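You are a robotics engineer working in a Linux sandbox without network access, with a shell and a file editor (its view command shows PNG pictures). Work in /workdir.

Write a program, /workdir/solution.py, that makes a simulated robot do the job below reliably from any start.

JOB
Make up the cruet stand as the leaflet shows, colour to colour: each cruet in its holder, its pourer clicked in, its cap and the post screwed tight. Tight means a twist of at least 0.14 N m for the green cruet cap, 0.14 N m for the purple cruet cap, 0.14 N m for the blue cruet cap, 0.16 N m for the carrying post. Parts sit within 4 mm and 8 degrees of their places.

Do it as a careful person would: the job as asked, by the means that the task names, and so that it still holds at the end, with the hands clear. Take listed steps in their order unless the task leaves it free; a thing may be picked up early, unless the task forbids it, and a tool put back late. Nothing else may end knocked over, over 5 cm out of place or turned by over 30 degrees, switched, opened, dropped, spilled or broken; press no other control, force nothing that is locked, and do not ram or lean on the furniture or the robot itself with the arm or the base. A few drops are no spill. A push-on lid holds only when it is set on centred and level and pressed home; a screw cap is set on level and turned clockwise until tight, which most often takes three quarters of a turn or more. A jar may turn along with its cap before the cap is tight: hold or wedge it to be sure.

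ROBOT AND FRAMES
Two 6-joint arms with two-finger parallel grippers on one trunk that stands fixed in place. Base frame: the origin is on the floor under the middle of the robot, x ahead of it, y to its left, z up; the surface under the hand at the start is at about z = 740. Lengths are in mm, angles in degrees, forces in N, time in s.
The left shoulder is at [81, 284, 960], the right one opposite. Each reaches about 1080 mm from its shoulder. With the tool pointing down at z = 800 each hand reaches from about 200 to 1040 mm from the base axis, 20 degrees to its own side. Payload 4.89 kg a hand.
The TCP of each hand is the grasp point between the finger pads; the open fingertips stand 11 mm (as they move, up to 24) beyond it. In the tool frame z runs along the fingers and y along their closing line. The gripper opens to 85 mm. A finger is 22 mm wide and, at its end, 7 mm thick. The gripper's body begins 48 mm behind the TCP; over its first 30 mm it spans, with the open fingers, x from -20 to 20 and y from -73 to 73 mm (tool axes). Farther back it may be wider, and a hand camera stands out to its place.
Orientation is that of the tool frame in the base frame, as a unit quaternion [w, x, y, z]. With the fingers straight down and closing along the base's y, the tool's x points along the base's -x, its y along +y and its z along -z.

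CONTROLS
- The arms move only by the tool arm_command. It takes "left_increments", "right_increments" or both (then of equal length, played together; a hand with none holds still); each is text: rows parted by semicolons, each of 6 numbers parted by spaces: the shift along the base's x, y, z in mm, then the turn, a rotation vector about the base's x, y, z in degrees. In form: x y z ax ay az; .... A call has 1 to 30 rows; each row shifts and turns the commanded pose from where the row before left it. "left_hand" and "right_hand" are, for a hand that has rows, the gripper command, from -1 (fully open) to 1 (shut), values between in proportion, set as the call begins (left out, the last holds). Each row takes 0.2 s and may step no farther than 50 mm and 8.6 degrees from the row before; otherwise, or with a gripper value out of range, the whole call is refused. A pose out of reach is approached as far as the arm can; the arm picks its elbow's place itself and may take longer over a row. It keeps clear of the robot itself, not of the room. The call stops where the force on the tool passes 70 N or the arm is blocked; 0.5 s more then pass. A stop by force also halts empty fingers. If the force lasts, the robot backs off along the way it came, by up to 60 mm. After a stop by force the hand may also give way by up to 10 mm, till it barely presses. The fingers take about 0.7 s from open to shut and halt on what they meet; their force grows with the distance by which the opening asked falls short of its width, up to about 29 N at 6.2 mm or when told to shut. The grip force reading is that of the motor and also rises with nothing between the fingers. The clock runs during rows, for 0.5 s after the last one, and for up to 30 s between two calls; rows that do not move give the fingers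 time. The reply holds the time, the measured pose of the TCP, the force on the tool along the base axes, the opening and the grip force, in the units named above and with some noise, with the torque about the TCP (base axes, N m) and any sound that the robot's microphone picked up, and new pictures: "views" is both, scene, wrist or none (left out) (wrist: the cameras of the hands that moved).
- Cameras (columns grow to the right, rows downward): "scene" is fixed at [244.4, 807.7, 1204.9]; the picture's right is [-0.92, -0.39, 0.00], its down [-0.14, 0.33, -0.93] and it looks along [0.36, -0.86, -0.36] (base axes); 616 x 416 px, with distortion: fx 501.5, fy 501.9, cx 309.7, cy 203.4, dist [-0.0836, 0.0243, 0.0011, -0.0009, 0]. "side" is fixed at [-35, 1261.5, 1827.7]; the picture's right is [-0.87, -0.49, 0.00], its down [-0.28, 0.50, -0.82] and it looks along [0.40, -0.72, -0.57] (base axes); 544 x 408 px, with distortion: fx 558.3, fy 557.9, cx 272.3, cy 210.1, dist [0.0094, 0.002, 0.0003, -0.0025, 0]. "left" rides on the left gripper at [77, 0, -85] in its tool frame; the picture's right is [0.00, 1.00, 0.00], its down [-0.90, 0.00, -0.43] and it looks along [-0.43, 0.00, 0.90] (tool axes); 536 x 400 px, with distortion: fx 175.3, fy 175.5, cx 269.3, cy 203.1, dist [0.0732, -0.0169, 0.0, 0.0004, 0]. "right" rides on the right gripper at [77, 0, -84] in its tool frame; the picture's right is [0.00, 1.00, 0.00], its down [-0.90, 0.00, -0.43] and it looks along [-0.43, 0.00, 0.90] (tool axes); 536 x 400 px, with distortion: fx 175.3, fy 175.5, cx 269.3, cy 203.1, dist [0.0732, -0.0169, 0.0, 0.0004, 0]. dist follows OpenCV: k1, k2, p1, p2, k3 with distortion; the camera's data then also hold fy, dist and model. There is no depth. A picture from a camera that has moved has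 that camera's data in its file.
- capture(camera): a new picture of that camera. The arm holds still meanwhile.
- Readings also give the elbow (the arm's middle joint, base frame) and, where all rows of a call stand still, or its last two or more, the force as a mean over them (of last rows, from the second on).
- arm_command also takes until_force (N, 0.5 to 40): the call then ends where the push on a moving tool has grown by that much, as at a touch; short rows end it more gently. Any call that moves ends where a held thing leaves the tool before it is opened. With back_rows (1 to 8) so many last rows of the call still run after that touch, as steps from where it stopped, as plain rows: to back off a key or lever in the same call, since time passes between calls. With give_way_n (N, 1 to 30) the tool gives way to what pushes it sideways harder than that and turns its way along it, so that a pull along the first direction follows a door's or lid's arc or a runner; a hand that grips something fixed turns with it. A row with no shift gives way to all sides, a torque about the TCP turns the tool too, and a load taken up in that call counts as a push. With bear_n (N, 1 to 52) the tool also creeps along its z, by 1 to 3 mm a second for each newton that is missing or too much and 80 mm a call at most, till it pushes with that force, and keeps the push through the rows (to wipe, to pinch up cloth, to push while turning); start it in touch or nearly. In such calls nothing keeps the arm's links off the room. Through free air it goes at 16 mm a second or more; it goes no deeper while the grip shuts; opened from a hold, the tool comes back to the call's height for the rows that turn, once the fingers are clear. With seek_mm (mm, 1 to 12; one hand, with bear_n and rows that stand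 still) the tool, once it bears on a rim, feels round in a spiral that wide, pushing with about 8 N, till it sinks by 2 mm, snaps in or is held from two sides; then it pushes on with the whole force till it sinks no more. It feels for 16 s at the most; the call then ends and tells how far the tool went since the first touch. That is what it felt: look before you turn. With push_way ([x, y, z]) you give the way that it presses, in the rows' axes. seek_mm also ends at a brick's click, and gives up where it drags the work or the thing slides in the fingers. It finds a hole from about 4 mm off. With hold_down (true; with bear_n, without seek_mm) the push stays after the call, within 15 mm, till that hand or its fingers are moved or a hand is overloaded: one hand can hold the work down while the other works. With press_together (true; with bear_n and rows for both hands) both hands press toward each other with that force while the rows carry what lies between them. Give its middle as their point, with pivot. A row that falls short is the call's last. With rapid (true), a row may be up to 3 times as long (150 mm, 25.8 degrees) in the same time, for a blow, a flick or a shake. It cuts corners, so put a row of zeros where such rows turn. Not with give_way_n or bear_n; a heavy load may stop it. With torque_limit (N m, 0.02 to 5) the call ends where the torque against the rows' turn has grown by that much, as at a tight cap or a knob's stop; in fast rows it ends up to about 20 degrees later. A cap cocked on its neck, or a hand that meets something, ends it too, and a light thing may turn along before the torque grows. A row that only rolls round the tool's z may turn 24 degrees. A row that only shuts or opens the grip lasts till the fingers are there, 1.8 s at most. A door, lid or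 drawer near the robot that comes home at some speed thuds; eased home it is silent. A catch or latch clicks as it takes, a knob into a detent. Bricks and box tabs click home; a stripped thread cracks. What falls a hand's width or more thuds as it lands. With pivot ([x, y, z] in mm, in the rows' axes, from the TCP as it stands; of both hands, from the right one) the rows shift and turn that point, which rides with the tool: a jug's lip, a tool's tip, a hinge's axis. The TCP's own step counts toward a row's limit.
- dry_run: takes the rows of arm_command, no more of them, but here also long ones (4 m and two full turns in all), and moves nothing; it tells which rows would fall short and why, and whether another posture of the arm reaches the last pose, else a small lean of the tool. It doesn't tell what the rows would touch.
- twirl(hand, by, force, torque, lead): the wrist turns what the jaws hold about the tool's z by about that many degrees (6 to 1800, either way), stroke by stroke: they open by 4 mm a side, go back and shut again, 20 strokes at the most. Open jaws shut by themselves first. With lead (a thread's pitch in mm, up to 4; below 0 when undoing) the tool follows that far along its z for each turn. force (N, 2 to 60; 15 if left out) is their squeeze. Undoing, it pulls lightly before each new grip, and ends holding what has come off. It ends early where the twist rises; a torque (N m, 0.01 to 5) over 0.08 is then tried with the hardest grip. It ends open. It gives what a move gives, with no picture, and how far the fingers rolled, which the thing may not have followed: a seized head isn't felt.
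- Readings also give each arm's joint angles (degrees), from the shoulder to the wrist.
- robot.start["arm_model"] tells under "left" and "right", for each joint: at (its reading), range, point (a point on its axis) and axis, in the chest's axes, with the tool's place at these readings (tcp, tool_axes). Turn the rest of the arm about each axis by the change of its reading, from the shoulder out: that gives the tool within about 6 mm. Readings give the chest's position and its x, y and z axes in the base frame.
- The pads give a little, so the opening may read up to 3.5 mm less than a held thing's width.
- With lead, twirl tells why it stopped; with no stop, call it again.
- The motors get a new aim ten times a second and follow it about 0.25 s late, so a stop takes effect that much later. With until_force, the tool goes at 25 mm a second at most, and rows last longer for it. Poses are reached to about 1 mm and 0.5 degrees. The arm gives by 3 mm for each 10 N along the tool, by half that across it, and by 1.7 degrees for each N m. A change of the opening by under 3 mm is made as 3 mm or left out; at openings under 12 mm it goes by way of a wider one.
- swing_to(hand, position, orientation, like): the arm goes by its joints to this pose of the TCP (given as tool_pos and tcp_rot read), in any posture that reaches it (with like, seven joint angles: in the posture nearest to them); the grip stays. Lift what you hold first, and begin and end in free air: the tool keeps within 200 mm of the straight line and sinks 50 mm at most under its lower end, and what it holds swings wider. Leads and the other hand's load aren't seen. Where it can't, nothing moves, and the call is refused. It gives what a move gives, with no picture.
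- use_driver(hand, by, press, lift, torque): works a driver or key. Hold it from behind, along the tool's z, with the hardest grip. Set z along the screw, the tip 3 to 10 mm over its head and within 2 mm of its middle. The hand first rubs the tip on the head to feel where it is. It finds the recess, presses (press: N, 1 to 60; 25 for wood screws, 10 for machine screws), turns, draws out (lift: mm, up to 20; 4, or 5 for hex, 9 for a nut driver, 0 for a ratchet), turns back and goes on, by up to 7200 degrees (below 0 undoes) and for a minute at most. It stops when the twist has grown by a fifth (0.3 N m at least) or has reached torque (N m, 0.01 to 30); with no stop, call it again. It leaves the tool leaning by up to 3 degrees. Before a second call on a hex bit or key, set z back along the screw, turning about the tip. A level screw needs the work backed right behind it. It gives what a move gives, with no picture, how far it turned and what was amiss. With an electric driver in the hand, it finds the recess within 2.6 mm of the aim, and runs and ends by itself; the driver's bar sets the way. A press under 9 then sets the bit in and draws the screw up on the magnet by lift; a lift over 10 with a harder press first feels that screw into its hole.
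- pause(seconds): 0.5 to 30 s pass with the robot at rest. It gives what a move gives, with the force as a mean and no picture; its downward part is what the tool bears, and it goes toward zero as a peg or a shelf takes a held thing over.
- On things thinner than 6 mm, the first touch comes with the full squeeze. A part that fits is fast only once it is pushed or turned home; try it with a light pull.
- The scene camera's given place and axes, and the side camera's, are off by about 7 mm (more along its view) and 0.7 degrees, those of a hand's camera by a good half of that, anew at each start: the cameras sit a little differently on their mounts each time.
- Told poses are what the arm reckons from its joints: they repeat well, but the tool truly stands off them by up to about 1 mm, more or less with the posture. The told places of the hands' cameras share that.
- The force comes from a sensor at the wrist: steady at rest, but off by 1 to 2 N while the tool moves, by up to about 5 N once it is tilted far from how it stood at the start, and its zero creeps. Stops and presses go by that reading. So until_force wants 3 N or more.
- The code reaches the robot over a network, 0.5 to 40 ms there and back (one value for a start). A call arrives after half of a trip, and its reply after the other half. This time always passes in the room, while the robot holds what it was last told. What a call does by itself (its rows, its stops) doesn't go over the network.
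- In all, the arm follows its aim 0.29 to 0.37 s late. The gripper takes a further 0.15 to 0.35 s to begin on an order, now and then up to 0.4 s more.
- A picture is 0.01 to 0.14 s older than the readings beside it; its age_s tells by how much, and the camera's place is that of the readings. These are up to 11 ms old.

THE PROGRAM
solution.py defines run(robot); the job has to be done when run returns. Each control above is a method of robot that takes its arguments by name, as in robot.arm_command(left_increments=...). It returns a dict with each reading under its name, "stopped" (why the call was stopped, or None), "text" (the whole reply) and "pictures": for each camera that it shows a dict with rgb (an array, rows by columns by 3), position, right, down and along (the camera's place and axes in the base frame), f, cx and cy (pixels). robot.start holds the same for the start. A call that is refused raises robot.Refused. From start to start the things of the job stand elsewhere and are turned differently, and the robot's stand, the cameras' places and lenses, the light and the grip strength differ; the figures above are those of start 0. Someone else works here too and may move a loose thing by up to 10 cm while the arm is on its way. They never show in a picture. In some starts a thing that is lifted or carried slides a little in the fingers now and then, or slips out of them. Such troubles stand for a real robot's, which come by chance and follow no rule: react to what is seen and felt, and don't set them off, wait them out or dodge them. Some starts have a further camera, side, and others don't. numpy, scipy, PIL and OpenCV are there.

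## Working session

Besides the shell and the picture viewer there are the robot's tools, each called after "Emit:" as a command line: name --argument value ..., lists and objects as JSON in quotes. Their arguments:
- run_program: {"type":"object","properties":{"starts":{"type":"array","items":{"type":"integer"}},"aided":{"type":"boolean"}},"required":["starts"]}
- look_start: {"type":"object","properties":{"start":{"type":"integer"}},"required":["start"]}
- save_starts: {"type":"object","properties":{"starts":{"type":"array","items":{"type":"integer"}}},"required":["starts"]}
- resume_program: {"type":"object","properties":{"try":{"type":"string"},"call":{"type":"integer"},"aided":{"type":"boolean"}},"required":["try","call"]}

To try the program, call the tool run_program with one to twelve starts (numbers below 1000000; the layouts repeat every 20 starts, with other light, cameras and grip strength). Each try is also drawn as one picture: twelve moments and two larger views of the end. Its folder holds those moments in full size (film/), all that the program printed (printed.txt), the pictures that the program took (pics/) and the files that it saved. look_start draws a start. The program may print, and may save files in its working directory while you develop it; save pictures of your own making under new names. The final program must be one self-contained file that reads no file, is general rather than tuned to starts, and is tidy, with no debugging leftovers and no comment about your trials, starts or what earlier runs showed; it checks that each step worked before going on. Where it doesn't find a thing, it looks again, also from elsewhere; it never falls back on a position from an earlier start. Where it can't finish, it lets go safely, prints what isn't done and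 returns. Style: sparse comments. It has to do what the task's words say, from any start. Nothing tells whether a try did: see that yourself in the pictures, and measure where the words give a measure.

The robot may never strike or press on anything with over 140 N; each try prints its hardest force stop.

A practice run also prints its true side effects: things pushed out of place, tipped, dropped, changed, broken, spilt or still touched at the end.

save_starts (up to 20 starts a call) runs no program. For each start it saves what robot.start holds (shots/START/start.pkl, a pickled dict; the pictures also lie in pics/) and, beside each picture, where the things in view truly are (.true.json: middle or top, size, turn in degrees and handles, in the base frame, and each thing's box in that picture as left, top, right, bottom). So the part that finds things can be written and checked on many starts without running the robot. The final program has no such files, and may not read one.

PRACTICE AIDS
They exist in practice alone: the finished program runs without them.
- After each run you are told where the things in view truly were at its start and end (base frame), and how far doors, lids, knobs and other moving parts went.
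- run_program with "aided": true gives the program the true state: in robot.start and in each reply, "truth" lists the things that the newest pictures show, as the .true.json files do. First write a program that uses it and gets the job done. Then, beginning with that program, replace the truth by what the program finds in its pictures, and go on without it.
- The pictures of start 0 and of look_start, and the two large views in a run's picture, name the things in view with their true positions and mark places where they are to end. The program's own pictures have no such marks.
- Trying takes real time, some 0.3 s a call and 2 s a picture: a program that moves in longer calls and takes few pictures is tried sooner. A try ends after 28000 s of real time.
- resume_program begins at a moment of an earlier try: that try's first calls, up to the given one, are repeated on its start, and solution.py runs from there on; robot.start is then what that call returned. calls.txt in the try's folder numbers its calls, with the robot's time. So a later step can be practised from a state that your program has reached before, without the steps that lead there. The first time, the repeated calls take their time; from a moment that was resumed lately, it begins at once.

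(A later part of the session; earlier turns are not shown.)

```bash
cd /workdir && ls && cat mk.sh && wc -l p1.py p2.py dbg.py && cat p1.py
```

```text
bias.py
clk.py
col.py
dbg.py
ds.py
e1.py
e2.py
e3.py
e4.py
e5.py
e6.py
e7.py
fixL.npy
fixR.npy
fixes.pkl
inj.py
lib0.py
lib1.py
m1.py
m2.py
m3.py
mk.sh
mont.py
off.py
off2.py
p1.py
p1_015.py
p2.py
p2_012.py
p2_015.py
pics
reach.py
runs
shots
show_truth.py
slide.py
solution.py
st1.py
start0
sv.py
t1.py
t10.py
t11.py
t12.py
t13.py
t14.py
t15.py
t2.py
t20.py
t21.py
t22.py
t23.py
t24.py
t25.py
t26.py
t27.py
t28.py
t3.py
t4.py
t4f.py
t5.py
t6.py
t7.py
t8.py
t9.py
trk.py
v
vis0.py
vis1.py
x.py
#!/bin/sh
# mk.sh [dbg|save]: assemble solution.py
cat p1.py p2.py > solution.py
[ "$1" = save ] && echo "SAVE = True" >> solution.py
[ -n "$1" ] && cat dbg.py >> solution.py
[ -n "$2" ] && cat "$2" >> solution.py
python -m pyflakes solution.py 2>/dev/null | head; python -c "import ast;ast.parse(open('solution.py').read())"; wc -l solution.py
  515 p1.py
  721 p2.py
   76 dbg.py
 1312 total
"""Make up the cruet stand: cruets into their holders, pourers clicked in, caps and post screwed tight.

Lengths are in mm and angles in degrees. Every part is found by fitting its shape to the hand cameras' pictures.
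"""
from copy import copy
from dataclasses import dataclass
from itertools import cycle, islice, product

import cv2
import numpy as np
from scipy.spatial.transform import Rotation

TABLE = 740.0
UP = np.array([0.0, 0.0, 1.0])
HOLDER_BEARINGS = {"blue": 0, "green": 120, "purple": 240}
HOLDER_RADIUS, STAND_DECK = 58.0, 16.0
CONTENTS = {"blue": "amber", "green": "dark", "purple": "dark"}

# Hue, its tolerance, and the ranges of saturation and of brightness, with the table top taken as white.
TINTS = {
    "blue": (218, 26, (0.25, 2), (0.12, 9)),
    "green": (130, 52, (0.27, 2), (0.12, 9)),
    "purple": (290, 44, (0.27, 2), (0.12, 9)),
    "amber": (38, 8, (0.42, 2), (0.35, 9)),
    "orange": (25, 8, (0.40, 2), (0.45, 9)),
    "cream": (40, 14, (0.14, 0.40), (0.55, 9)),
    "red": (10, 12, (0.36, 2), (0.04, 0.75)),
    "dark": (0, 360, (-1, 2), (-1, 0.52)),
    "white": (0, 360, (-1, 0.24), (0.40, 9)),
}


class Trouble(Exception):
    """A step went wrong; it may be tried again."""


# ---------------------------------------------------------------- geometry

def spin(vector):
    return Rotation.from_rotvec(np.asarray(vector, float), degrees=True).as_matrix()


def turn(yaw):
    return spin([0, 0, yaw])


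def wrap(angle, period=360):
    return (angle + period / 2) % period - period / 2


def bearing(vector):
    return float(np.degrees(np.arctan2(vector[1], vector[0])))


def length(vector):
    return float(np.linalg.norm(vector))


def ramp(value, width):
    return np.clip(value / width + 0.5, 0, 1)


def block(xs, ys, zs):
    """All combinations of the coordinates; with two of each, the corners of a box."""
    return np.array([(x, y, z) for x in xs for y in ys for z in zs], float)


def pillar(half, bottom, top):
    return block((-half, half), (-half, half), (bottom, top))


def lathe(*rings, count=24):
    a = np.linspace(0, 2 * np.pi, count, endpoint=False)
    return np.vstack([np.c_[r * np.cos(a), r * np.sin(a), np.full(count, z)] for r, z in rings])


def fourfold(points):
    return [points @ turn(yaw).T for yaw in (0, 90, 180, 270)]


def box_frames(boxes):
    """First corners, axes and sizes of boxes."""
    boxes = np.reshape(boxes, (-1, 8, 3))
    edges = boxes[:, [4, 2, 1]] - boxes[:, :1]
    sizes = np.linalg.norm(edges, axis=2, keepdims=True)
    return boxes[:, 0, :, None], edges / sizes, sizes


def hidden(points, eye, boxes, margin=1.5):
    """Which points have one of the boxes between them and the eye."""
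    corners, axes, sizes = box_frames(boxes)
    start, way = axes @ (eye[:, None] - corners), axes @ (points - eye).T + 1e-9
    a, b = (-margin - start) / way, (sizes + margin - start) / way
    enter, leave = np.minimum(a, b).max(1), np.maximum(a, b).min(1)
    return ((enter < leave) & (enter < 1) & (leave > 0)).any(0)


def gap(points, boxes):
    """The least distance from the points to the boxes, below zero inside."""
    corners, axes, sizes = box_frames(boxes)
    out = np.abs(axes @ (np.transpose(points) - corners) - sizes / 2) - sizes / 2
    return (np.linalg.norm(out.clip(0), axis=1) + out.max(1).clip(None, 0)).min(initial=np.inf)


# ---------------------------------------------------------------- the parts

@dataclass
class Shape:
    """A part in its own frame: origin under its middle, z up along its axis."""
    height: float
    width: float
    skins: list  # tint, convex pieces, the way they face
    probes: list  # tint, points, weight: a coarse template for the search
    boxes: list
    period: float = 0  # turn after which it looks the same; 0 if round
    leans: tuple = ()  # the leans at which it rests when it has fallen over
    blind: tuple = ()  # its own boxes that cover its skins
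    fallen_skins: tuple = ()  # further skins, and another template, for when it lies with its x axis down
    fallen_probes: list = None

    def __post_init__(self):
        clouds = []
        for box in self.boxes:
            counts = np.ceil(box_frames(box)[2].ravel() / 7).astype(int) + 1
            grid = block(*(np.linspace(0, 1, n) for n in counts))
            points = box[0] + grid[(grid % 1 == 0).any(1)] @ (box[[4, 2, 1]] - box[0])
            if self.period != 90 and np.allclose(box.mean(0)[:2], 0):
                points[:, :2] *= np.minimum(1, box[7, 0] / np.hypot(points[:, :1], points[:, 1:2]).clip(1))
            clouds.append(points)
        self.cloud = np.vstack(clouds)
        self.loose, self.stubby = bool(self.leans), self.height < 1.5 * self.width


def stand_shape():
    skins, probes, boxes = [], [], [pillar(100, 0, STAND_DECK), pillar(4, STAND_DECK, 36)]
    for colour, yaw in HOLDER_BEARINGS.items():
        def around(points):
            return [(p + [HOLDER_RADIUS, 0, 0]) @ turn(yaw).T for p in fourfold(points)]
        wall = [block((23.6, 27.1), (-27.1, 27.1), [15.2]), block([23.6], (-23.6, 23.6), [33]),
                block((25.4, 27.1), (-27.1, 27.1), [35.7])]
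        skins.append((colour, around(np.vstack(wall)), None))
        probes += [(colour, np.vstack(around(block([25], (-18, 0, 18), [28]))), 1.2),
                   (colour, np.vstack(around(block([42], (-18, 18), [28]))), -0.9)]
        boxes += around(block((23.6, 27), (-27, 27), (STAND_DECK, 36)))
    return Shape(36, 200, skins, probes, boxes, period=360)


def cruet_shape(colour):
    def on_faces(half, bottom, top):
        return fourfold(block([22.6], (-half, half), (bottom, top)))

    def on_upper_face(ys, zs):
        return block([-22], ys, zs)
    contents, top = CONTENTS[colour], np.vstack(fourfold(block([21.9], (-19.2, 19.2), (81, 83))))
    ways, neck = fourfold(np.array([1.0, 0, 0])), pillar(12.5, 90, 113)
    skins = [(contents, [top, lathe((20, 83), (13, 93))], UP)]
    skins += [("white", [middle], way) for middle, way in zip(on_faces(16, 39.8, 64.2), ways)]
    probes = [(contents, np.vstack(fourfold(block([18], (-17, 0), [82]))), 1.0),
              (contents, np.vstack(fourfold(block([29], (-15, 15), [82]))), -1.0)]
    fallen_probes = [(contents, on_upper_face((-14, 0, 14), (5, 15, 26, 78)), 1.0),
                     (contents, on_upper_face((-12, 12), (-8, 44, 60)), -1.0)]
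    if contents == "dark":
        bands = zip(on_faces(17.6, 32.3, 39.8), on_faces(17.6, 64.2, 72))
        skins += [(colour, pair, way) for pair, way in zip(bands, ways)]
        probes += [(colour, np.vstack(fourfold(block([22.6], (-12, 0, 12), (36, 68)))), 4.0)]
        fallen_probes += [(colour, on_upper_face((-12, 0, 12), (36, 68)), 1.5)]
    else:  # against amber the label's thin bands blur to grey
        skins += [(colour + " white", [label], way) for label, way in zip(on_faces(17.6, 32.3, 72), ways)]
    return Shape(113, 45, skins, probes, [pillar(22.5, 0, 83), neck], period=90, leans=(90,), blind=(neck,),
                 fallen_skins=((contents, [on_upper_face((-21, 21), (0.5, 83))], None),), fallen_probes=fallen_probes)


def round_shape(tint, pieces, core, shell, bare=(), leans=(90,)):
    solids = [lathe(*rings) for rings in pieces]
    boxes = [pillar(s[:, 0].max(), s[:, 2].min(), s[:, 2].max()) for s in solids] + list(bare)
    probes = [(tint, lathe(*core, count=6), 1.0), (tint, lathe(*shell, count=8), -1.0)]
    corners = np.vstack(boxes)
    height, width = corners[:, 2].max(), 2 * corners[:, 0].max()
    return Shape(height, width, [(tint, solids, None)], probes, boxes, leans=leans)


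def pourer_shape(colour):
    pieces = [((6.4, 0), (7.9, 2), (7.9, 9)), ((11.4, 9), (11.4, 17.2)), ((5.2, 17.2), (2.5, 29))]
    return round_shape(colour, pieces, core=((4, 3), (8, 13), (1, 23)), shell=((13, 0), (16, 13), (9, 26)),
                       leans=(90, 64, 128))


def cap_shape(colour):
    return round_shape(colour, [((17, 0), (17, 39), (16, 40))], core=((12, 6), (12, 34)), shell=((24, 6), (24, 34)))


def post_shape():
    knob = ((10.5, 151), (15.5, 156), (15.5, 185), (11.5, 189))
    shape = round_shape("red", [knob], core=((10, 158), (10, 182)), shell=((23, 158), (23, 182)),
                        bare=(pillar(9.5, 0, 25), pillar(4, 25, 150)))
    shape.fallen_probes = [*shape.probes, ("edge", block([0], [0], range(50, 140, 10)), 0.5)]
    return shape


def tray_shape(tint, height):
    sides = (0, height - 2)
    outer = np.vstack(fourfold(block([109], (-100, 100), sides)) + fourfold(block([106], [106], sides)))
    probes = [(tint, np.vstack(fourfold(block([100], (-90, -30, 30, 90), [8]))), 1.0),
              (tint, np.vstack(fourfold(block([122], (-90, -30, 30, 90), [height - 6]))), -1.0)]
    rims = fourfold(block((106, 110), (-110, 110), (0, height)))
    return Shape(height, 220, [(tint, [outer], None)], probes, rims, period=90)


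class Thing:
    def __init__(self, name, shape):
        self.name, self.shape = name, shape
        self.pos, self.rot = None, np.eye(3)

    def world(self, points):
        return np.asarray(points, float) @ self.rot.T + self.pos

    def at(self, height):
        return self.world([0, 0, height])

    @property
    def boxes(self):
        return [self.world(box) for box in self.shape.boxes]

    @property
    def middle(self):
        return self.at(self.shape.height / 2)

    @property
    def top(self):
        return self.world(self.shape.cloud)[:, 2].max()

    @property
    def bottom(self):
        return self.world(self.shape.cloud)[:, 2].min()

    @property
    def lean(self):
        return float(np.degrees(np.arccos(np.clip(self.rot[2, 2], -1, 1))))


def fingertip(opening):
    """How far the fingertips stand beyond the TCP."""
    return np.sqrt(57 ** 2 - (opening / 2 - 5.4) ** 2) - 32.7


def hand_boxes(opening):
    """The fingers, gripper, camera and wrist, in the tool frame."""
    tip, half = fingertip(opening), opening / 2
    finger = [block((-11, 11), (half, half + 8), (tip - 22, tip)),
              block((-12, 12), (half, half + 18), (tip - 40, tip - 22)),
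              block((-19, 19), (max(half - 12, 0), 56 + half * 0.42), (-90, tip - 40))]
    return finger + [box * [1, -1, 1] for box in finger] + [
        block((-20, 20), (-40, 40), (-80, -48)), block((-40, 40), (-45, 45), (-290, -78)),
        block((-57, -30), (-18, 18), (-120, -79)), block((62, 99), (-14, 14), (-115, -81))]


# ---------------------------------------------------------------- seeing

class Camera:
    """What is learnt about a hand camera: its white, and how it sits off its told place."""

    def __init__(self, rgb):
        self.white = np.median(rgb[20:150, 130:400].reshape(-1, 3), 0).astype(np.float32)
        self.error = np.zeros(6)


class Shot:
    def __init__(self, picture, camera, hand, load=None):
        self.camera, self.hand, self.load = camera, hand, load.boxes if load else []
        self.image = picture["rgb"].astype(np.float32) / camera.white
        self.hsv = cv2.cvtColor(cv2.GaussianBlur(self.image, (0, 0), 0.8), cv2.COLOR_RGB2HSV)
        self.focal = np.array([picture["f"], picture.get("fy", picture["f"])])
        self.centre = np.array([picture["cx"], picture["cy"]])
        self.dist = picture.get("dist", [0] * 5)
        u, _, vt = np.linalg.svd(np.array([picture["right"], picture["down"], picture["along"]], float).T)
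        self.told = np.array(picture["position"], float), u @ vt
        contrast = cv2.morphologyEx(self.hsv[..., 2], cv2.MORPH_GRADIENT, np.ones((7, 7)))
        self.tints = {"edge": ramp(contrast - 0.2, 0.2)}

    def pose(self):
        (eye, axes), error = self.told, self.camera.error
        return eye + axes @ error[:3], axes @ spin(error[3:])

    def plane(self, points):
        eye, axes = self.pose()
        local = (points - eye) @ axes
        return (local[:, :2] / local[:, 2:].clip(1)).clip(-1.6, 1.6)

    def project(self, points):
        x, y = self.plane(points).T
        k1, k2, p1, p2, k3 = self.dist
        r = np.minimum(x * x + y * y, 3.4)
        gain = 1 + r * (k1 + r * (k2 + r * k3))
        return np.c_[x * gain + 2 * p1 * x * y + p2 * (r + 2 * x * x),
                     y * gain + 2 * p2 * x * y + p1 * (r + 2 * y * y)] * self.focal + self.centre

    def shows(self, points, boxes=()):
        pixels = self.project(points)
        inside = ((pixels > 6) & (pixels < np.array(self.image.shape[1::-1]) - 7)).all(1)
        return inside & ~hidden(points, self.pose()[0], [*self.hand, *self.load, *boxes])

    def tint(self, names):
        """How much each pixel shows one of the named tints."""
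        if names not in self.tints:
            h, s, v = self.hsv.transpose(2, 0, 1)
            shares = [ramp(spread - np.abs(wrap(h - hue)), spread / 2) * ramp(np.minimum(s - pale, vivid - s), 0.16)
                      * ramp(v - dim, 0.08) * ramp(bright - v, 0.25)
                      for hue, spread, (pale, vivid), (dim, bright) in map(TINTS.get, names.split())]
            self.tints[names] = np.minimum(sum(shares), 1).astype(np.float32)
        return self.tints[names]

    def outline(self, pieces):
        """Points on the joint silhouette of convex pieces, and its outward normals in the picture."""
        hulls = []
        for piece in pieces:
            flat = self.plane(piece) * self.focal
            ring = cv2.convexHull(flat.astype(np.float32), returnPoints=False).ravel()
            sides = np.roll(flat[ring], -1, 0) - flat[ring]
            lengths = np.linalg.norm(sides, axis=1) + 1e-9
            hulls.append((piece[ring], flat[ring], sides, lengths, sides[:, ::-1] * [1, -1] / lengths[:, None]))
        points, normals = [], []
        for hull in hulls:
            corners, flat, sides, lengths, outward = hull
            starts = np.r_[0, np.cumsum(lengths)]
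            along = np.arange(1, starts[-1], max(2, starts[-1] / 150))
            i = np.searchsorted(starts, along) - 1
            share = ((along - starts[i]) / lengths[i])[:, None]
            free = np.ones(len(i), bool)
            for other in hulls:
                for step in (0.3, 2.0) if other is not hull else ():
                    beside = flat[i] + sides[i] * share + step * outward[i]
                    free &= (beside @ other[4].T - (other[4] * other[1]).sum(1)).max(1) > 0
            points.append((corners[i] + (np.roll(corners, -1, 0)[i] - corners[i]) * share)[free])
            normals.append(outward[i][free])
        return np.vstack(points), np.vstack(normals)

    def edges(self, tint, pixels, normals, reach):
        """How far along each normal the tint ends, and whether it does so within reach."""
        steps = np.arange(-reach - 2, reach + 2.01, 0.5)
        line = (pixels[:, None] + normals[:, None] * steps[:, None]).astype(np.float32)
        colours = cv2.remap(self.image, line, None, cv2.INTER_CUBIC)
        tinted = cv2.remap(self.tint(tint), line, None, cv2.INTER_LINEAR)
        slope = np.linalg.norm(colours[:, 6:-2] - colours[:, 2:-6], axis=2)
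        drop = ((tinted[:, :-8] + tinted[:, 1:-7]) / 2 - tinted[:, 8:]).clip(0)
        rows, best = np.arange(len(pixels)), np.argmax(slope * drop, 1)
        found = drop[rows, best] > 0.25
        for climb in (True, True, False):
            best = best.clip(1, slope.shape[1] - 2)
            a, b, c = near = [slope[rows, best + i] for i in (-1, 0, 1)]
            best = best + (np.argmax(near, 0) - 1) * climb
        return steps[4:-4][best] + np.clip((a - c) / np.minimum(a - 2 * b + c, -1e-6), -2, 2) / 4, found


def match(things, shots, others, reach):
    """Outline points of the things with the edges found near them, and the number of points in view."""
    matches, in_view = [], 0
    for shot in shots:
        eye = shot.pose()[0]
        for thing in things:
            cover = [box for other in [*others, *things] if other is not thing for box in other.boxes]
            cover += [thing.world(box) for box in thing.shape.blind]
            for tint, pieces, way in [*thing.shape.skins, *thing.shape.fallen_skins * (thing.lean > 45)]:
                pieces = [thing.world(piece) for piece in pieces]
                sight = eye - pieces[0].mean(0)
                if way is not None and sight @ thing.rot @ way < 0.3 * length(sight):
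                    continue
                points, normals = shot.outline(pieces)
                seen = shot.shows(points, [box for box in cover if box[:, 2].max() > points[:, 2].min(initial=0)])
                if seen.any():
                    points, normals = points[seen], normals[seen]
                    pixels = shot.project(points)
                    offsets, found = shot.edges(tint, pixels, normals, reach)
                    targets = (pixels * normals).sum(1) + offsets
                    matches.append((shot, points[found], normals[found], targets[found]))
                    in_view += len(points)
    return matches, in_view


def fit(things, shots, others, give, reaches=(5, 3, 2), axes=np.eye(3), camera=None):
    """Move the things, as one body, onto their edges; returns the share of their outline that agrees.

    give holds the likely shift along and turn about the axes. A given camera's error is fitted as well.
    """
    pivot, homes = things[0].middle, [(thing.pos, thing.rot) for thing in things]
    scale = np.r_[give, [4, 4, 4, 0.5, 0.5, 0.5] if camera else []].astype(float)
    first_error = camera.error if camera else None

    def apply(x):
        shift, rot = axes @ (x * scale)[:3], spin(axes @ (x * scale)[3:6])
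        if camera:
            camera.error = first_error + (x * scale)[6:]
        return rot, pivot + shift - rot @ pivot

    def misses(x):
        rot, shift = apply(x)
        return np.concatenate([(shot.project(points @ rot.T + shift) * normals).sum(1) - targets
                               for shot, points, normals, targets in matches])

    x, quality = np.zeros(len(scale)), 0.0
    for reach in reaches:
        rot, shift = apply(x)
        matches, in_view = match(things, shots, others, reach)
        if sum(len(m[1]) for m in matches) < 12:
            return 0.0
        matches = [(shot, (points - shift) @ rot, normals, targets) for shot, points, normals, targets in matches]
        miss = misses(x)
        slopes = np.array([(misses(x + d) - miss) / 0.01 if s else 0 * miss
                           for s, d in zip(scale, np.eye(len(x)) * 0.01)]).T
        step = np.zeros(len(x))
        for spread in reach * np.array([1, 0.5, 0.3, 0.2, 0.2, 0.2]):
            weighted = slopes.T / (1 + ((miss + slopes @ step) / spread) ** 2)
            step = -np.linalg.solve(weighted @ slopes + np.eye(len(x)), weighted @ miss + x)
        x = x + step
        quality = np.exp(-misses(x) ** 2 / 1.5).sum() / in_view
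        rot, shift = apply(x)
        for thing, (pos, home_rot) in zip(things, homes):
            thing.pos, thing.rot = rot @ pos + shift, rot @ home_rot
    return float(quality)


class Template:
    """Scores a shape's coarse template at every cell of a patch of the table, over several pictures."""

    def __init__(self, shots, centre, span, step):
        self.shots, self.step, self.pad = shots, step, int(160 / step)
        self.xs, self.ys = (np.arange(c - s - 160, c + s + 160, step) for c, s in zip(centre, span))
        self.views, self.layers = {}, {}

    def layer(self, tint, z):
        """How much the pictures show the tint at each cell, at this height."""
        xs, ys = self.xs[::3], self.ys[::3]

        def fine(values):
            return cv2.warpAffine(values.reshape(len(xs), len(ys), -1).astype(np.float32), 3 * np.eye(2, 3),
                                  (len(self.ys), len(self.xs)), borderMode=cv2.BORDER_REPLICATE)
        if z not in self.views:
            points = np.stack(np.meshgrid(xs, ys, [z], indexing="ij"), -1).reshape(-1, 3)
            self.views[z] = [(shot, shot.project(points), shot.shows(points)) for shot in self.shots]
        if (tint, z) not in self.layers:
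            total = sum(cv2.remap(shot.tint(tint), fine(pixels), None, cv2.INTER_LINEAR) * fine(seen)
                        for shot, pixels, seen in self.views[z])
            self.layers[tint, z] = total / fine(sum(seen for _, _, seen in self.views[z]).clip(2))
        return self.layers[tint, z]

    def score(self, shape, rot, level):
        sums = {}
        for tint, points, weight in rot[2, 2] < 0.7 and shape.fallen_probes or shape.probes:
            for x, y, z in (points - shape.height / 2 * UP) @ rot.T:
                i, j = self.pad + round(x / self.step), self.pad + round(y / self.step)
                patch = self.layer(tint, 4 * round((level + z) / 4))[i:i - 2 * self.pad, j:j - 2 * self.pad]
                sums[tint] = sums.get(tint, 0) + weight / len(points) * patch
        return np.min(list(sums.values()), 0)

    def guesses(self, shape, leans, lift):
        """For each peak, best first: its score, the shape's middle there and its likely attitudes."""
        if leans[0]:
            yaws, doubts = range(0, 360, 15 if shape.stubby else 5), range(0, 360, 60 if shape.stubby else 180)
        else:
            yaws = np.arange(0, shape.period or 1, 10 if shape.loose else 5)
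            doubts = (0, 30, 60) if shape.loose and shape.period else (0,)
        level = TABLE + lift - ((shape.cloud - shape.height / 2 * UP) @ spin([0, leans[0], 0])[2]).min()
        scores = np.array([self.score(shape, turn(yaw) @ spin([0, leans[0], 0]), level) for yaw in yaws])
        best, clear = scores.max(0), round(20 / self.step)
        while best.max() > 0.12:
            i, j = np.unravel_index(best.argmax(), best.shape)
            yaw = yaws[scores[:, i, j].argmax()]
            yield (best[i, j], np.array([self.xs[i + self.pad], self.ys[j + self.pad], level]),
                   [turn(yaw + doubt) @ spin([0, lean, 0]) for doubt in doubts for lean in leans])
            best[max(i - clear, 0):i + clear + 1, max(j - clear, 0):j + clear + 1] = 0


def search(thing, template, others, close=False):
    """The quality of the thing's likeliest pose, and a copy of it there. Close pictures may show it propped askew."""
    shape, found = thing.shape, [(0.0, thing)]
    taken = [box for other in others if other.shape.loose and shape.loose for box in other.boxes]

    def examine(guess, weight, askew=False):
        head = guess.at(0.8 * shape.height)[None]
        shots = sorted(template.shots, key=lambda shot: (not shot.shows(head)[0], length(shot.pose()[0] - head)))[:4]
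        fallen = guess.lean > 10
        give = 6, 6, 4 * shape.loose, 0, 8 * (askew and fallen), 25 * bool(fallen or shape.period)
        quality = fit([guess], shots, others, give, axes=turn(bearing(guess.rot[:, 2])))
        if guess.bottom > TABLE - 6:
            found.append((weight * quality - 0.1 * askew, guess))

    def scan(leans, lift, askew=False):
        peaks = (peak for peak in template.guesses(shape, leans, lift) if gap([peak[1]], taken) > 3)
        for score, middle, rots in islice(peaks, 3):
            for rot in rots:
                guess = copy(thing)
                guess.pos, guess.rot = middle - rot[:, 2] * shape.height / 2, rot
                examine(guess, min(1, score / 0.35), askew)

    if thing.pos is not None:
        examine(copy(thing), 1)
    scan((0,), 2 * shape.loose)
    if shape.loose:
        scan(shape.leans, 2)
    if shape.loose and close and max(quality for quality, _ in found) < 0.65:
        for lean, lift in product(range(0, 140, 22), (2, STAND_DECK)):
            scan((lean,), lift, askew=True)
    return max(found, key=lambda pair: pair[0])


def mouth_up(cap, shots):
    """Above zero if the pictures show the dark mouth where the cap's top should be, or no mouth at its foot."""
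    evidence = 0.0
    for shot in shots:
        for height, way in ((0, -1), (cap.shape.height, 1)):
            sight, rings = shot.pose()[0] - cap.at(height), cap.world(lathe((9, height), (14.5, height)))
            if way * sight @ cap.rot[:, 2] > 0.4 * length(sight) and shot.shows(rings).all():
                columns, rows = shot.project(rings).round().astype(int).T
                inside, rim = np.median(shot.hsv[rows, columns, 2].reshape(2, -1), 1)
                evidence += way * (0.85 - inside / rim)
    return evidence
```

```bash
cd /workdir && sed -n 1,420p p2.py
```

```text
# ---------------------------------------------------------------- the arms

def attitude(yaw, tilt=0):
    """Fingers down, then leant forward by tilt and turned by yaw."""
    return turn(yaw) @ spin([0, -tilt, 0]) @ np.diag([-1.0, 1.0, -1.0])


class Arm:
    def __init__(self, robot, side):
        self.robot, self.side, self.inward = robot, side, 1 if side == "right" else -1
        self.model = model = {key: np.array(value) for key, value in robot.start["arm_model"][side].items()}
        points, axes = model["point"], model["axis"]
        self.shoulder = points[0] + robot.start["chest position"]
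        self.span = sum(length(np.cross(points[3] - points[i], axes[1])) for i in (1, 4)) - 3
        self.side_offset = (points[5] - points[0]) @ axes[1]
        self.wrist_offset = abs((model["tcp"] - points[5]) @ axes[5])
        self.tool_length = length(np.cross(model["tcp"] - points[5], axes[5]))
        self.camera, self.sounds = None, ""
        self.load, self.load_width, self.load_pos, self.load_rot = None, 0.0, np.zeros(3), np.eye(3)
        self.load_bias = np.zeros(3)  # how far off the camera sees the load right after it is taken
        self.read(robot.start)
        self.first_yaw = bearing(self.rot[:, 1]) - 90
        self.accept()

    def read(self, reply):
        self.pos, quaternion, self.force, self.moment, self.opening, self.joints = (
            np.array(reply[f"{self.side}_{name}"], float)
            for name in ("tool_pos", "tcp_rot", "force", "moment", "gripper_width", "joint angles"))
        self.rot = Rotation.from_quat(np.roll(quaternion, -1)).as_matrix()
        self.sounds += " ".join(line for line in reply["text"].splitlines() if line.startswith("heard"))
        if self.load:
            self.load.pos, self.load.rot = self.pos + self.rot @ self.load_pos, self.rot @ self.load_rot
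        return reply

    def accept(self):
        """Take the measured pose as the commanded one."""
        wound = self.first_yaw + (self.joints - self.model["at"]) @ self.model["axis"][:, 2]
        self.yaw = wound + wrap(bearing(self.rot[:, 1]) - 90 - wound)
        ahead, _, up = self.rot[:, 2] @ turn(self.yaw)
        self.aim, self.aim_rot, self.tilt = self.pos, self.rot, bearing([-up, ahead])

    def ceiling(self, pos, rot):
        """The greatest height that the TCP reaches above pos."""
        out = length((pos - self.tool_length * rot[:, 2] - self.shoulder)[:2])
        out = np.sqrt(max(out ** 2 - self.side_offset ** 2, 0)) - self.wrist_offset
        spare = self.span ** 2 - out ** 2
        return self.shoulder[2] + self.tool_length * rot[2, 2] + np.sign(spare) * np.sqrt(abs(spare))

    def play(self, rows, opening=None, **options):
        """Runs the rows; False if a force stopped them."""
        if opening is not None:
            options[self.side + "_hand"] = float(np.clip(1 - opening / 42.5, -1, 1))
        for first in range(0, len(rows), 30):
            options[self.side + "_increments"] = ";".join(
                " ".join(f"{value:.3f}" for value in row) for row in rows[first:first + 30])
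            stopped = self.read(self.robot.arm_command(**options))["stopped"]
            if stopped:
                self.accept()
            if self.load and self.opening < self.load_width - 4:
                self.slipped()
            if stopped:
                return False
        return True

    def slipped(self):
        """The fingers have closed further: the load is gone, or hangs by a narrower piece."""
        part, self.load = self.load, None
        self.wait()
        if self.opening < 3:
            part.fall()
            raise Trouble(f"the {part.name} left the fingers")
        tips = self.pos + fingertip(self.opening) * self.rot[:, 2]
        part.pos = part.pos - (part.top - tips[2]) * UP
        self.hold(part)
        raise Trouble(f"the {part.name} slid down in the fingers")

    def follow(self, poses, step=35, opening=None, **options):
        rows = []
        for pos, yaw, tilt in poses:
            count = int(max(length(pos - self.aim) / step, np.hypot(yaw - self.yaw, tilt - self.tilt) / 7)) + 1
            for share in np.arange(1, count + 1) / count:
                rot = attitude(self.yaw + (yaw - self.yaw) * share, self.tilt + (tilt - self.tilt) * share)
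                rows.append(np.r_[(pos - self.aim) / count,
                                  Rotation.from_matrix(rot @ self.aim_rot.T).as_rotvec(degrees=True)])
                self.aim_rot = rot
            self.aim, self.yaw, self.tilt = np.array(pos, float), yaw, tilt
        return self.play(rows + [np.zeros(6)], opening, **options)

    def move(self, poses, step=35, opening=None):
        """A move through free air, checked at its end."""
        for _ in range(3):
            if not self.follow(poses, step, opening):
                raise Trouble(f"the {self.side} arm was stopped on its way")
            poses = poses[-1:]
            if length(self.pos - poses[0][0]) < 2.5:
                return
            self.wait()
            self.accept()
        if length(self.pos - poses[0][0]) > 6:
            raise Trouble(f"the {self.side} arm did not arrive")

    def shift(self, pos, step=35, opening=None):
        self.move([(pos, self.yaw, self.tilt)], step, opening)

    def feel(self, pos, force, step=3):
        """Go toward pos until a touch; True if there was one."""
        return not self.follow([(pos, self.yaw, self.tilt)], step, until_force=force)

    def lower(self, pos):
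        """Go down gently, in case something has been put in the way."""
        if length(pos - self.aim) > 1 and self.feel(pos, 8, 10):
            raise Trouble(f"the {self.side} hand met something on its way down")

    def wait(self):
        self.play([np.zeros(6)] * 3)

    def grip(self, opening):
        self.load = None
        self.play([np.zeros(6)], opening)

    def hold(self, thing):
        self.load, self.load_width = thing, float(self.opening)
        self.load_pos, self.load_rot = (thing.pos - self.pos) @ self.rot, self.rot.T @ thing.rot

    def upright_tilt(self):
        """The hand's tilt at which its load is upright."""
        return bearing(-self.load_rot[[2, 0], 2])

    def twirl(self, **options):
        """Returns how far the fingers rolled, and whether the twist stopped them."""
        reply = self.read(self.robot.twirl(hand=self.side, **options))
        self.accept()
        return reply["fingers rolled"], "twist" in (reply["stopped"] or "")

    def look(self):
        picture = self.robot.capture(camera=self.side)["pictures"][self.side]
        self.camera = self.camera or Camera(picture["rgb"])
        hand = [box @ self.rot.T + self.pos for box in hand_boxes(self.opening)[:-1]]
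        return Shot(picture, self.camera, hand, self.load)

    def boxes(self, rot, opening=None):
        """The hand and its load about the TCP, in base axes."""
        boxes = hand_boxes(self.opening if opening is None else opening)
        if self.load:
            boxes += [box @ self.load_rot.T + self.load_pos for box in self.load.shape.boxes]
        return np.array(boxes) @ rot.T


# ---------------------------------------------------------------- the job

class Part(Thing):
    """A thing to be fitted at seat, a point in the frame of its base."""

    def __init__(self, name, shape, base, seat, depth, grip, waist, yaw=0, proud=0.0, pitch=0.0):
        super().__init__(name, shape)
        self.base, self.seat, self.yaw, self.pitch = base, np.array(seat, float), yaw, pitch
        self.depth = depth  # how far it goes in past the rim of its seat
        self.proud = proud  # how far it then stands above its seat until pressed or screwed home
        self.grip = grip  # height of the TCP on it when it stands
        self.waist = waist  # where along its axis it is taken when it lies
        self.fast = False  # it has been pressed or turned on its seat, and must not be pulled
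        self.turned = 0.0

    @property
    def place(self):
        return self.base.world(self.seat)

    @property
    def seated(self):
        off = self.pos - self.place
        return length(off[:2]) < 6 and (self.fast or off[2] < self.proud + self.depth / 2)

    def fall(self):
        """Look for it next on what was under it."""
        self.pos = self.place if length((self.pos - self.place)[:2]) < 8 else np.r_[self.pos[:2], TABLE + 2]


class Job:
    MARGIN = 12
    SAG = 14  # further room under a load, which may slide in the fingers
    MOST_TILT = 55
    TORQUE = 0.22
    BOWS = (0, 0.1, -0.1, 0.2, -0.2, 0.35, -0.35, 0.5, -0.5)  # how far a way may curve aside, for its length
    VIEWS = (((500, 260, 320, 0, 15), (560, 130, 290, 0, 10)), ((600, 330, 270, 0, 0), (640, 60, 270, 0, 0)),
             ((460, 380, 250, 30, 10), (420, 100, 250, 0, 20)), ((720, 300, 270, 60, 0), (700, 100, 270, -60, 0)))

    def __init__(self, robot):
        self.arms = [Arm(robot, "left"), Arm(robot, "right")]
        self.stand = Thing("stand", stand_shape())
        self.trays = [Thing("orange tray", tray_shape("orange", 14)), Thing("cream tray", tray_shape("cream", 24))]
        self.stand_seen_by, self.views = None, cycle(self.VIEWS)
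        self.cruets, self.pourers, self.caps, self.mounted = [], [], [], []
        for colour, yaw in HOLDER_BEARINGS.items():
            holder = turn(yaw) @ [HOLDER_RADIUS, 0, STAND_DECK]
            cruet = Part(f"{colour} cruet", cruet_shape(colour), self.stand, holder,
                         depth=19, grip=78, waist=55, yaw=yaw)
            pourer = Part(f"{colour} pourer", pourer_shape(colour), cruet, 104 * UP,
                          depth=9, grip=34, waist=13.2, proud=1)
            cap = Part(f"{colour} cap", cap_shape(colour), pourer, -5.7 * UP,
                       depth=17, grip=40, waist=22, proud=5.4, pitch=3)
            self.cruets.append(cruet)
            self.pourers.append(pourer)
            self.caps.append(cap)
        self.post = Part("post", post_shape(), self.stand, STAND_DECK * UP,
                         depth=15, grip=182, waist=168, proud=5.3, pitch=1.3)
        self.parts = [*self.cruets, self.post, *self.caps, *self.pourers]

    def others(self, *but):
        """All things whose place is known, apart from those given and those in a hand."""
        but += tuple(arm.load for arm in self.arms)
        return [thing for thing in (self.stand, *self.parts, *self.trays) if thing.pos is not None and thing not in but]

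    def obstacles(self, *but):
        return np.vstack([np.empty((0, 3))] + [thing.world(thing.shape.cloud) for thing in self.others(*but)])

    # ------------------------------------------------------------ getting about

    def floor(self, arm, cloud, pos, yaw, tilt, opening):
        """The least height at which the hand and its load clear all that is under them."""
        boxes = arm.boxes(attitude(0, tilt), opening)
        low, high = boxes.min(1)[:, None] - self.MARGIN, boxes.max(1)[:, None] + self.MARGIN
        points = (cloud - pos * [1, 1, 0]) @ turn(yaw)
        points = points[(np.abs(points[:, :2]) < np.abs(boxes[..., :2]).max() + self.MARGIN).all(1)]
        under = ((points[:, :2] > low[..., :2]) & (points[:, :2] < high[..., :2])).all(2)
        return (np.where(under, points[:, 2], 0).max(1, initial=TABLE + 24) - low[:, 0, 2]).max()

    def travel(self, arm, goal, yaw=0, tilt=0, opening=None):
        """Go round or over everything to the goal, or to the lowest clear place above it."""
        cloud, start, goal = self.obstacles(), arm.aim, np.array(goal, float)
        widest, sag = max(arm.opening, opening or 0), self.SAG if arm.load else 0
        distance = length((goal - start)[:2])
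        count = int(max(distance / 16, np.hypot(yaw - arm.yaw, tilt - arm.tilt) / 6.5)) + 2
        shares = np.linspace(0, 1, count)
        yaws, tilts = arm.yaw + (yaw - arm.yaw) * shares, arm.tilt + (tilt - arm.tilt) * shares
        routes = []
        for bow in self.BOWS if arm.load and distance > 100 else (0,):
            way = start + np.c_[shares, bow * np.sin(np.pi * shares)] @ [goal - start, np.cross(UP, goal - start)]
            floors = np.array([self.floor(arm, cloud, *pose, widest) for pose in zip(way, yaws, tilts)])
            ceilings = np.array([arm.ceiling(p, attitude(y, t)) for p, y, t in zip(way, yaws, tilts)])
            needed = np.array([floors[max(i - 2, 0):i + 3].max() for i in range(count)]) + sag
            needed = np.maximum(needed, way[:, 2] if arm.load else max(start[2], goal[2]))
            needed = np.minimum(np.maximum.accumulate(needed), np.maximum.accumulate(needed[::-1])[::-1])
            way[:, 2] = np.minimum(needed, ceilings)
            short = max((floors - ceilings).max(), 0)
            routes.append((20 * short + way[:, 2].max() + abs(bow) * distance / 3, short, way, floors[-1] + sag))
        _, short, way, lowest = min(routes, key=lambda route: route[0])
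        if short > self.MARGIN / 2:
            raise Trouble(f"no clear way within reach of the {arm.side} arm")
        if way[0, 2] > start[2] + 5:
            arm.shift(way[0], 25)
        poses = list(zip(way, yaws, tilts))
        arm.move(poses[1:] if arm.load else poses[2:-1:2] + poses[-1:], opening=opening)
        if way[-1, 2] > max(goal[2], lowest) + 3:
            arm.lower(np.r_[goal[:2], max(goal[2], lowest)])

    def park(self, arm):
        spot = np.array([430, -380 * arm.inward, TABLE + 310])
        if length(arm.pos - spot) > 20:
            self.travel(arm, spot)

    def arm_for(self, part):
        """The arm that best reaches both the part and its seat; the other one is sent aside."""
        def ease(arm):
            reach = min(arm.ceiling(part.middle, attitude(0)), arm.ceiling(part.place, attitude(0)) + 100, TABLE + 340)
            return reach - arm.inward * part.middle[1] / 20
        worse, better = sorted(self.arms, key=ease)
        self.park(worse)
        return better

    # ------------------------------------------------------------ finding things

    def spot(self, thing, template, least, close=False):
        quality, guess = search(thing, template, self.others(thing), close)
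        if quality > least:
            self.relocate(thing, guess)
        return quality > least

    def relocate(self, thing, to):
        """Give a thing a new pose, and with it all that is mounted on it."""
        rot = to.rot @ thing.rot.T
        for part in self.mounted:
            if part.base is thing:
                moved = copy(part)
                moved.pos, moved.rot = to.pos + rot @ (part.pos - thing.pos), rot @ part.rot
                self.relocate(part, moved)
        thing.pos, thing.rot = to.pos, to.rot

    def refit(self, thing, shots, give, reaches=(5, 3, 2)):
        """A copy of the thing fitted anew near where it is thought to be, and the quality of that fit."""
        body = [thing, *self.mounted] if thing is self.stand else [thing]
        guesses = [copy(member) for member in body]
        return guesses[0], fit(guesses, shots, self.others(*body), give, reaches)

    def refine(self, thing, shots, give, least=0.38):
        """Correct a thing's pose; False if the pictures don't show it there."""
        guess, quality = self.refit(thing, shots, give)
        if quality > least:
            self.relocate(thing, guess)
        return quality > least

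    def stayed(self, thing, shots, slack=4):
        """Whether the pictures show the thing where it is thought to be."""
        guess, quality = self.refit(thing, shots, (2, 2, 0, 0, 0, bool(thing.shape.period)), (3, 2))
        return quality > 0.35 and length(guess.pos - thing.pos) < slack

    def overview(self):
        """Pictures of the whole table from both hands, from other places each time."""
        shots, views = [], next(self.views)
        for arm, other in (self.arms, self.arms[::-1]):
            self.park(other)
            for x, y, z, yaw, tilt in views:
                self.travel(arm, [x, -y * arm.inward, TABLE + z], yaw * arm.inward, tilt, 70)
                shots.append(arm.look())
        return shots

    def survey(self, things, shots, least=0.35):
        template = Template(shots, (620, 0), (340, 600), 4)
        for thing in things:
            self.spot(thing, template, least)

    def find(self, things, shots=()):
        """Look for those things whose place is not known, in more and more pictures; True if all are found."""
        for least in (0.35, 0.3, 0.25, 0.2):
            missing = [thing for thing in things if thing.pos is None]
            if missing:
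                shots = [*shots, *self.overview()]
                self.survey(missing, shots, least)
        return all(thing.pos is not None for thing in things)

    def peer(self, arm, thing, opening=None):
        """Two close pictures of a thing, one aslant and one from above it."""
        top = np.r_[thing.middle[:2], thing.top]
        shots = []
        for offset, tilt in (([-15, -50 * np.sign(top[1] - self.stand.pos[1]), 55], 20), ([0, 0, 45], 0)):
            self.travel(arm, top + offset, 0, tilt, opening)
            shots.append(arm.look())
        return shots

    def locate(self, part):
        """Go to a part and measure it closely; returns the arm and its pictures."""
        misses = 0
        for _ in range(7):
            if not self.find([part]):
                raise Trouble(f"the {part.name} is nowhere to be seen")
            arm, expected, axis = self.arm_for(part), part.middle, part.rot[:, 2]
            if self.stand_seen_by is not arm:
                self.measure_stand(arm)
            shots = self.peer(arm, part, min(part.shape.width + 24, 70))
            template = Template(shots, expected, (150, 150), 2.5)
            if not self.spot(part, template, 0.45, close=True):
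                misses += 1
                if misses % 2 == 0:
                    part.pos = None
                continue
            if part in self.caps and mouth_up(part, shots) > 0.05 * axis @ part.rot[:, 2]:
                part.pos, part.rot = part.at(part.shape.height), part.rot @ spin([0, 180, 0])
            if length(part.middle - expected) < 25:
                self.check_neighbours(part, template)
                return arm, shots
        raise Trouble(f"the {part.name} can't be made out")

    def check_neighbours(self, part, template):
        for other in self.others(part, self.stand, *self.mounted):
            give = (2, 2, other.shape.loose, 0, 0, bool(other.shape.period))
            if gap([part.middle], other.boxes) < 130 and not self.refine(other, template.shots, give, 0.3):
                self.spot(other, template, 0.7 if other.shape.loose else 0.45)

    def measure_stand(self, arm):
        """Measure the stand anew, looking for it if it has been moved."""
        for offsets in (((-60, 50), (-40, -50)), ((-130, 60), (-130, -60)), ((-30, 110), (-30, -110))):
            shots = []
            for offset in offsets:
                self.travel(arm, self.stand.pos + [*offset, 215])
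                shots.append(arm.look())
            if (self.refine(self.stand, shots, (3, 3, 0, 0, 0, 2))
                    or self.spot(self.stand, Template(shots, self.stand.pos, (150, 150), 3), 0.35)):
                self.stand_seen_by = arm
                return
        raise Trouble("the stand can't be made out")

    def calibrate(self):
        """Find everything, and learn on the stand how each hand's camera really sits."""
        shots = self.overview()
        self.survey([self.stand, *self.cruets, self.post], shots)
        if not self.find([self.stand], shots):
            raise Trouble("the stand is nowhere to be seen")
        for arm, other in (self.arms[::-1], self.arms):
            self.park(other)
            for _ in range(3):
                views = []
                for out, height, yaw, tilt in ((0, 250, 0, 0), (20, 150, 75, 0), (20, 150, -75, 0), (-70, 140, 0, 25)):
                    self.travel(arm, self.stand.pos + turn(yaw) @ [out, 0, height], yaw, tilt, 85)
                    views.append(arm.look())
                arm.camera.error, guess = np.zeros(6), copy(self.stand)
                fit([guess], views, [], (10, 10, 3, 0, 0, 5), (8, 5, 3, 2, 2), camera=arm.camera)
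                if all(fit([copy(guess)], [view], [], np.zeros(6), (2,)) > 0.4 for view in views):
                    self.relocate(self.stand, guess)
                    self.stand_seen_by = arm
                    shots += [views[0], views[3]]
                    break
                arm.camera.error = np.zeros(6)
                self.measure_stand(arm)
            else:
                raise Trouble(f"the {arm.side} camera could not be calibrated")
        self.survey(self.parts, shots)
        self.survey(self.trays, shots, 0.25)
        self.find(self.parts, shots)

    # ------------------------------------------------------------ taking and putting down

    def grasps(self, part, slant=0):
        """Ways to take a part: TCP, yaw, tilt, the width between the pads, and how much it is liked."""
        shape, waist = part.shape, part.at(part.waist)
        if part.lean < 45:
            if part.lean > 8:
                yaws = bearing(part.rot[:, 2]) + np.array([0, 180])
            else:
                yaws = bearing(part.rot[:, 0]) + np.arange(0, 360, 90) if shape.period else np.arange(-90, 91, 15)
```

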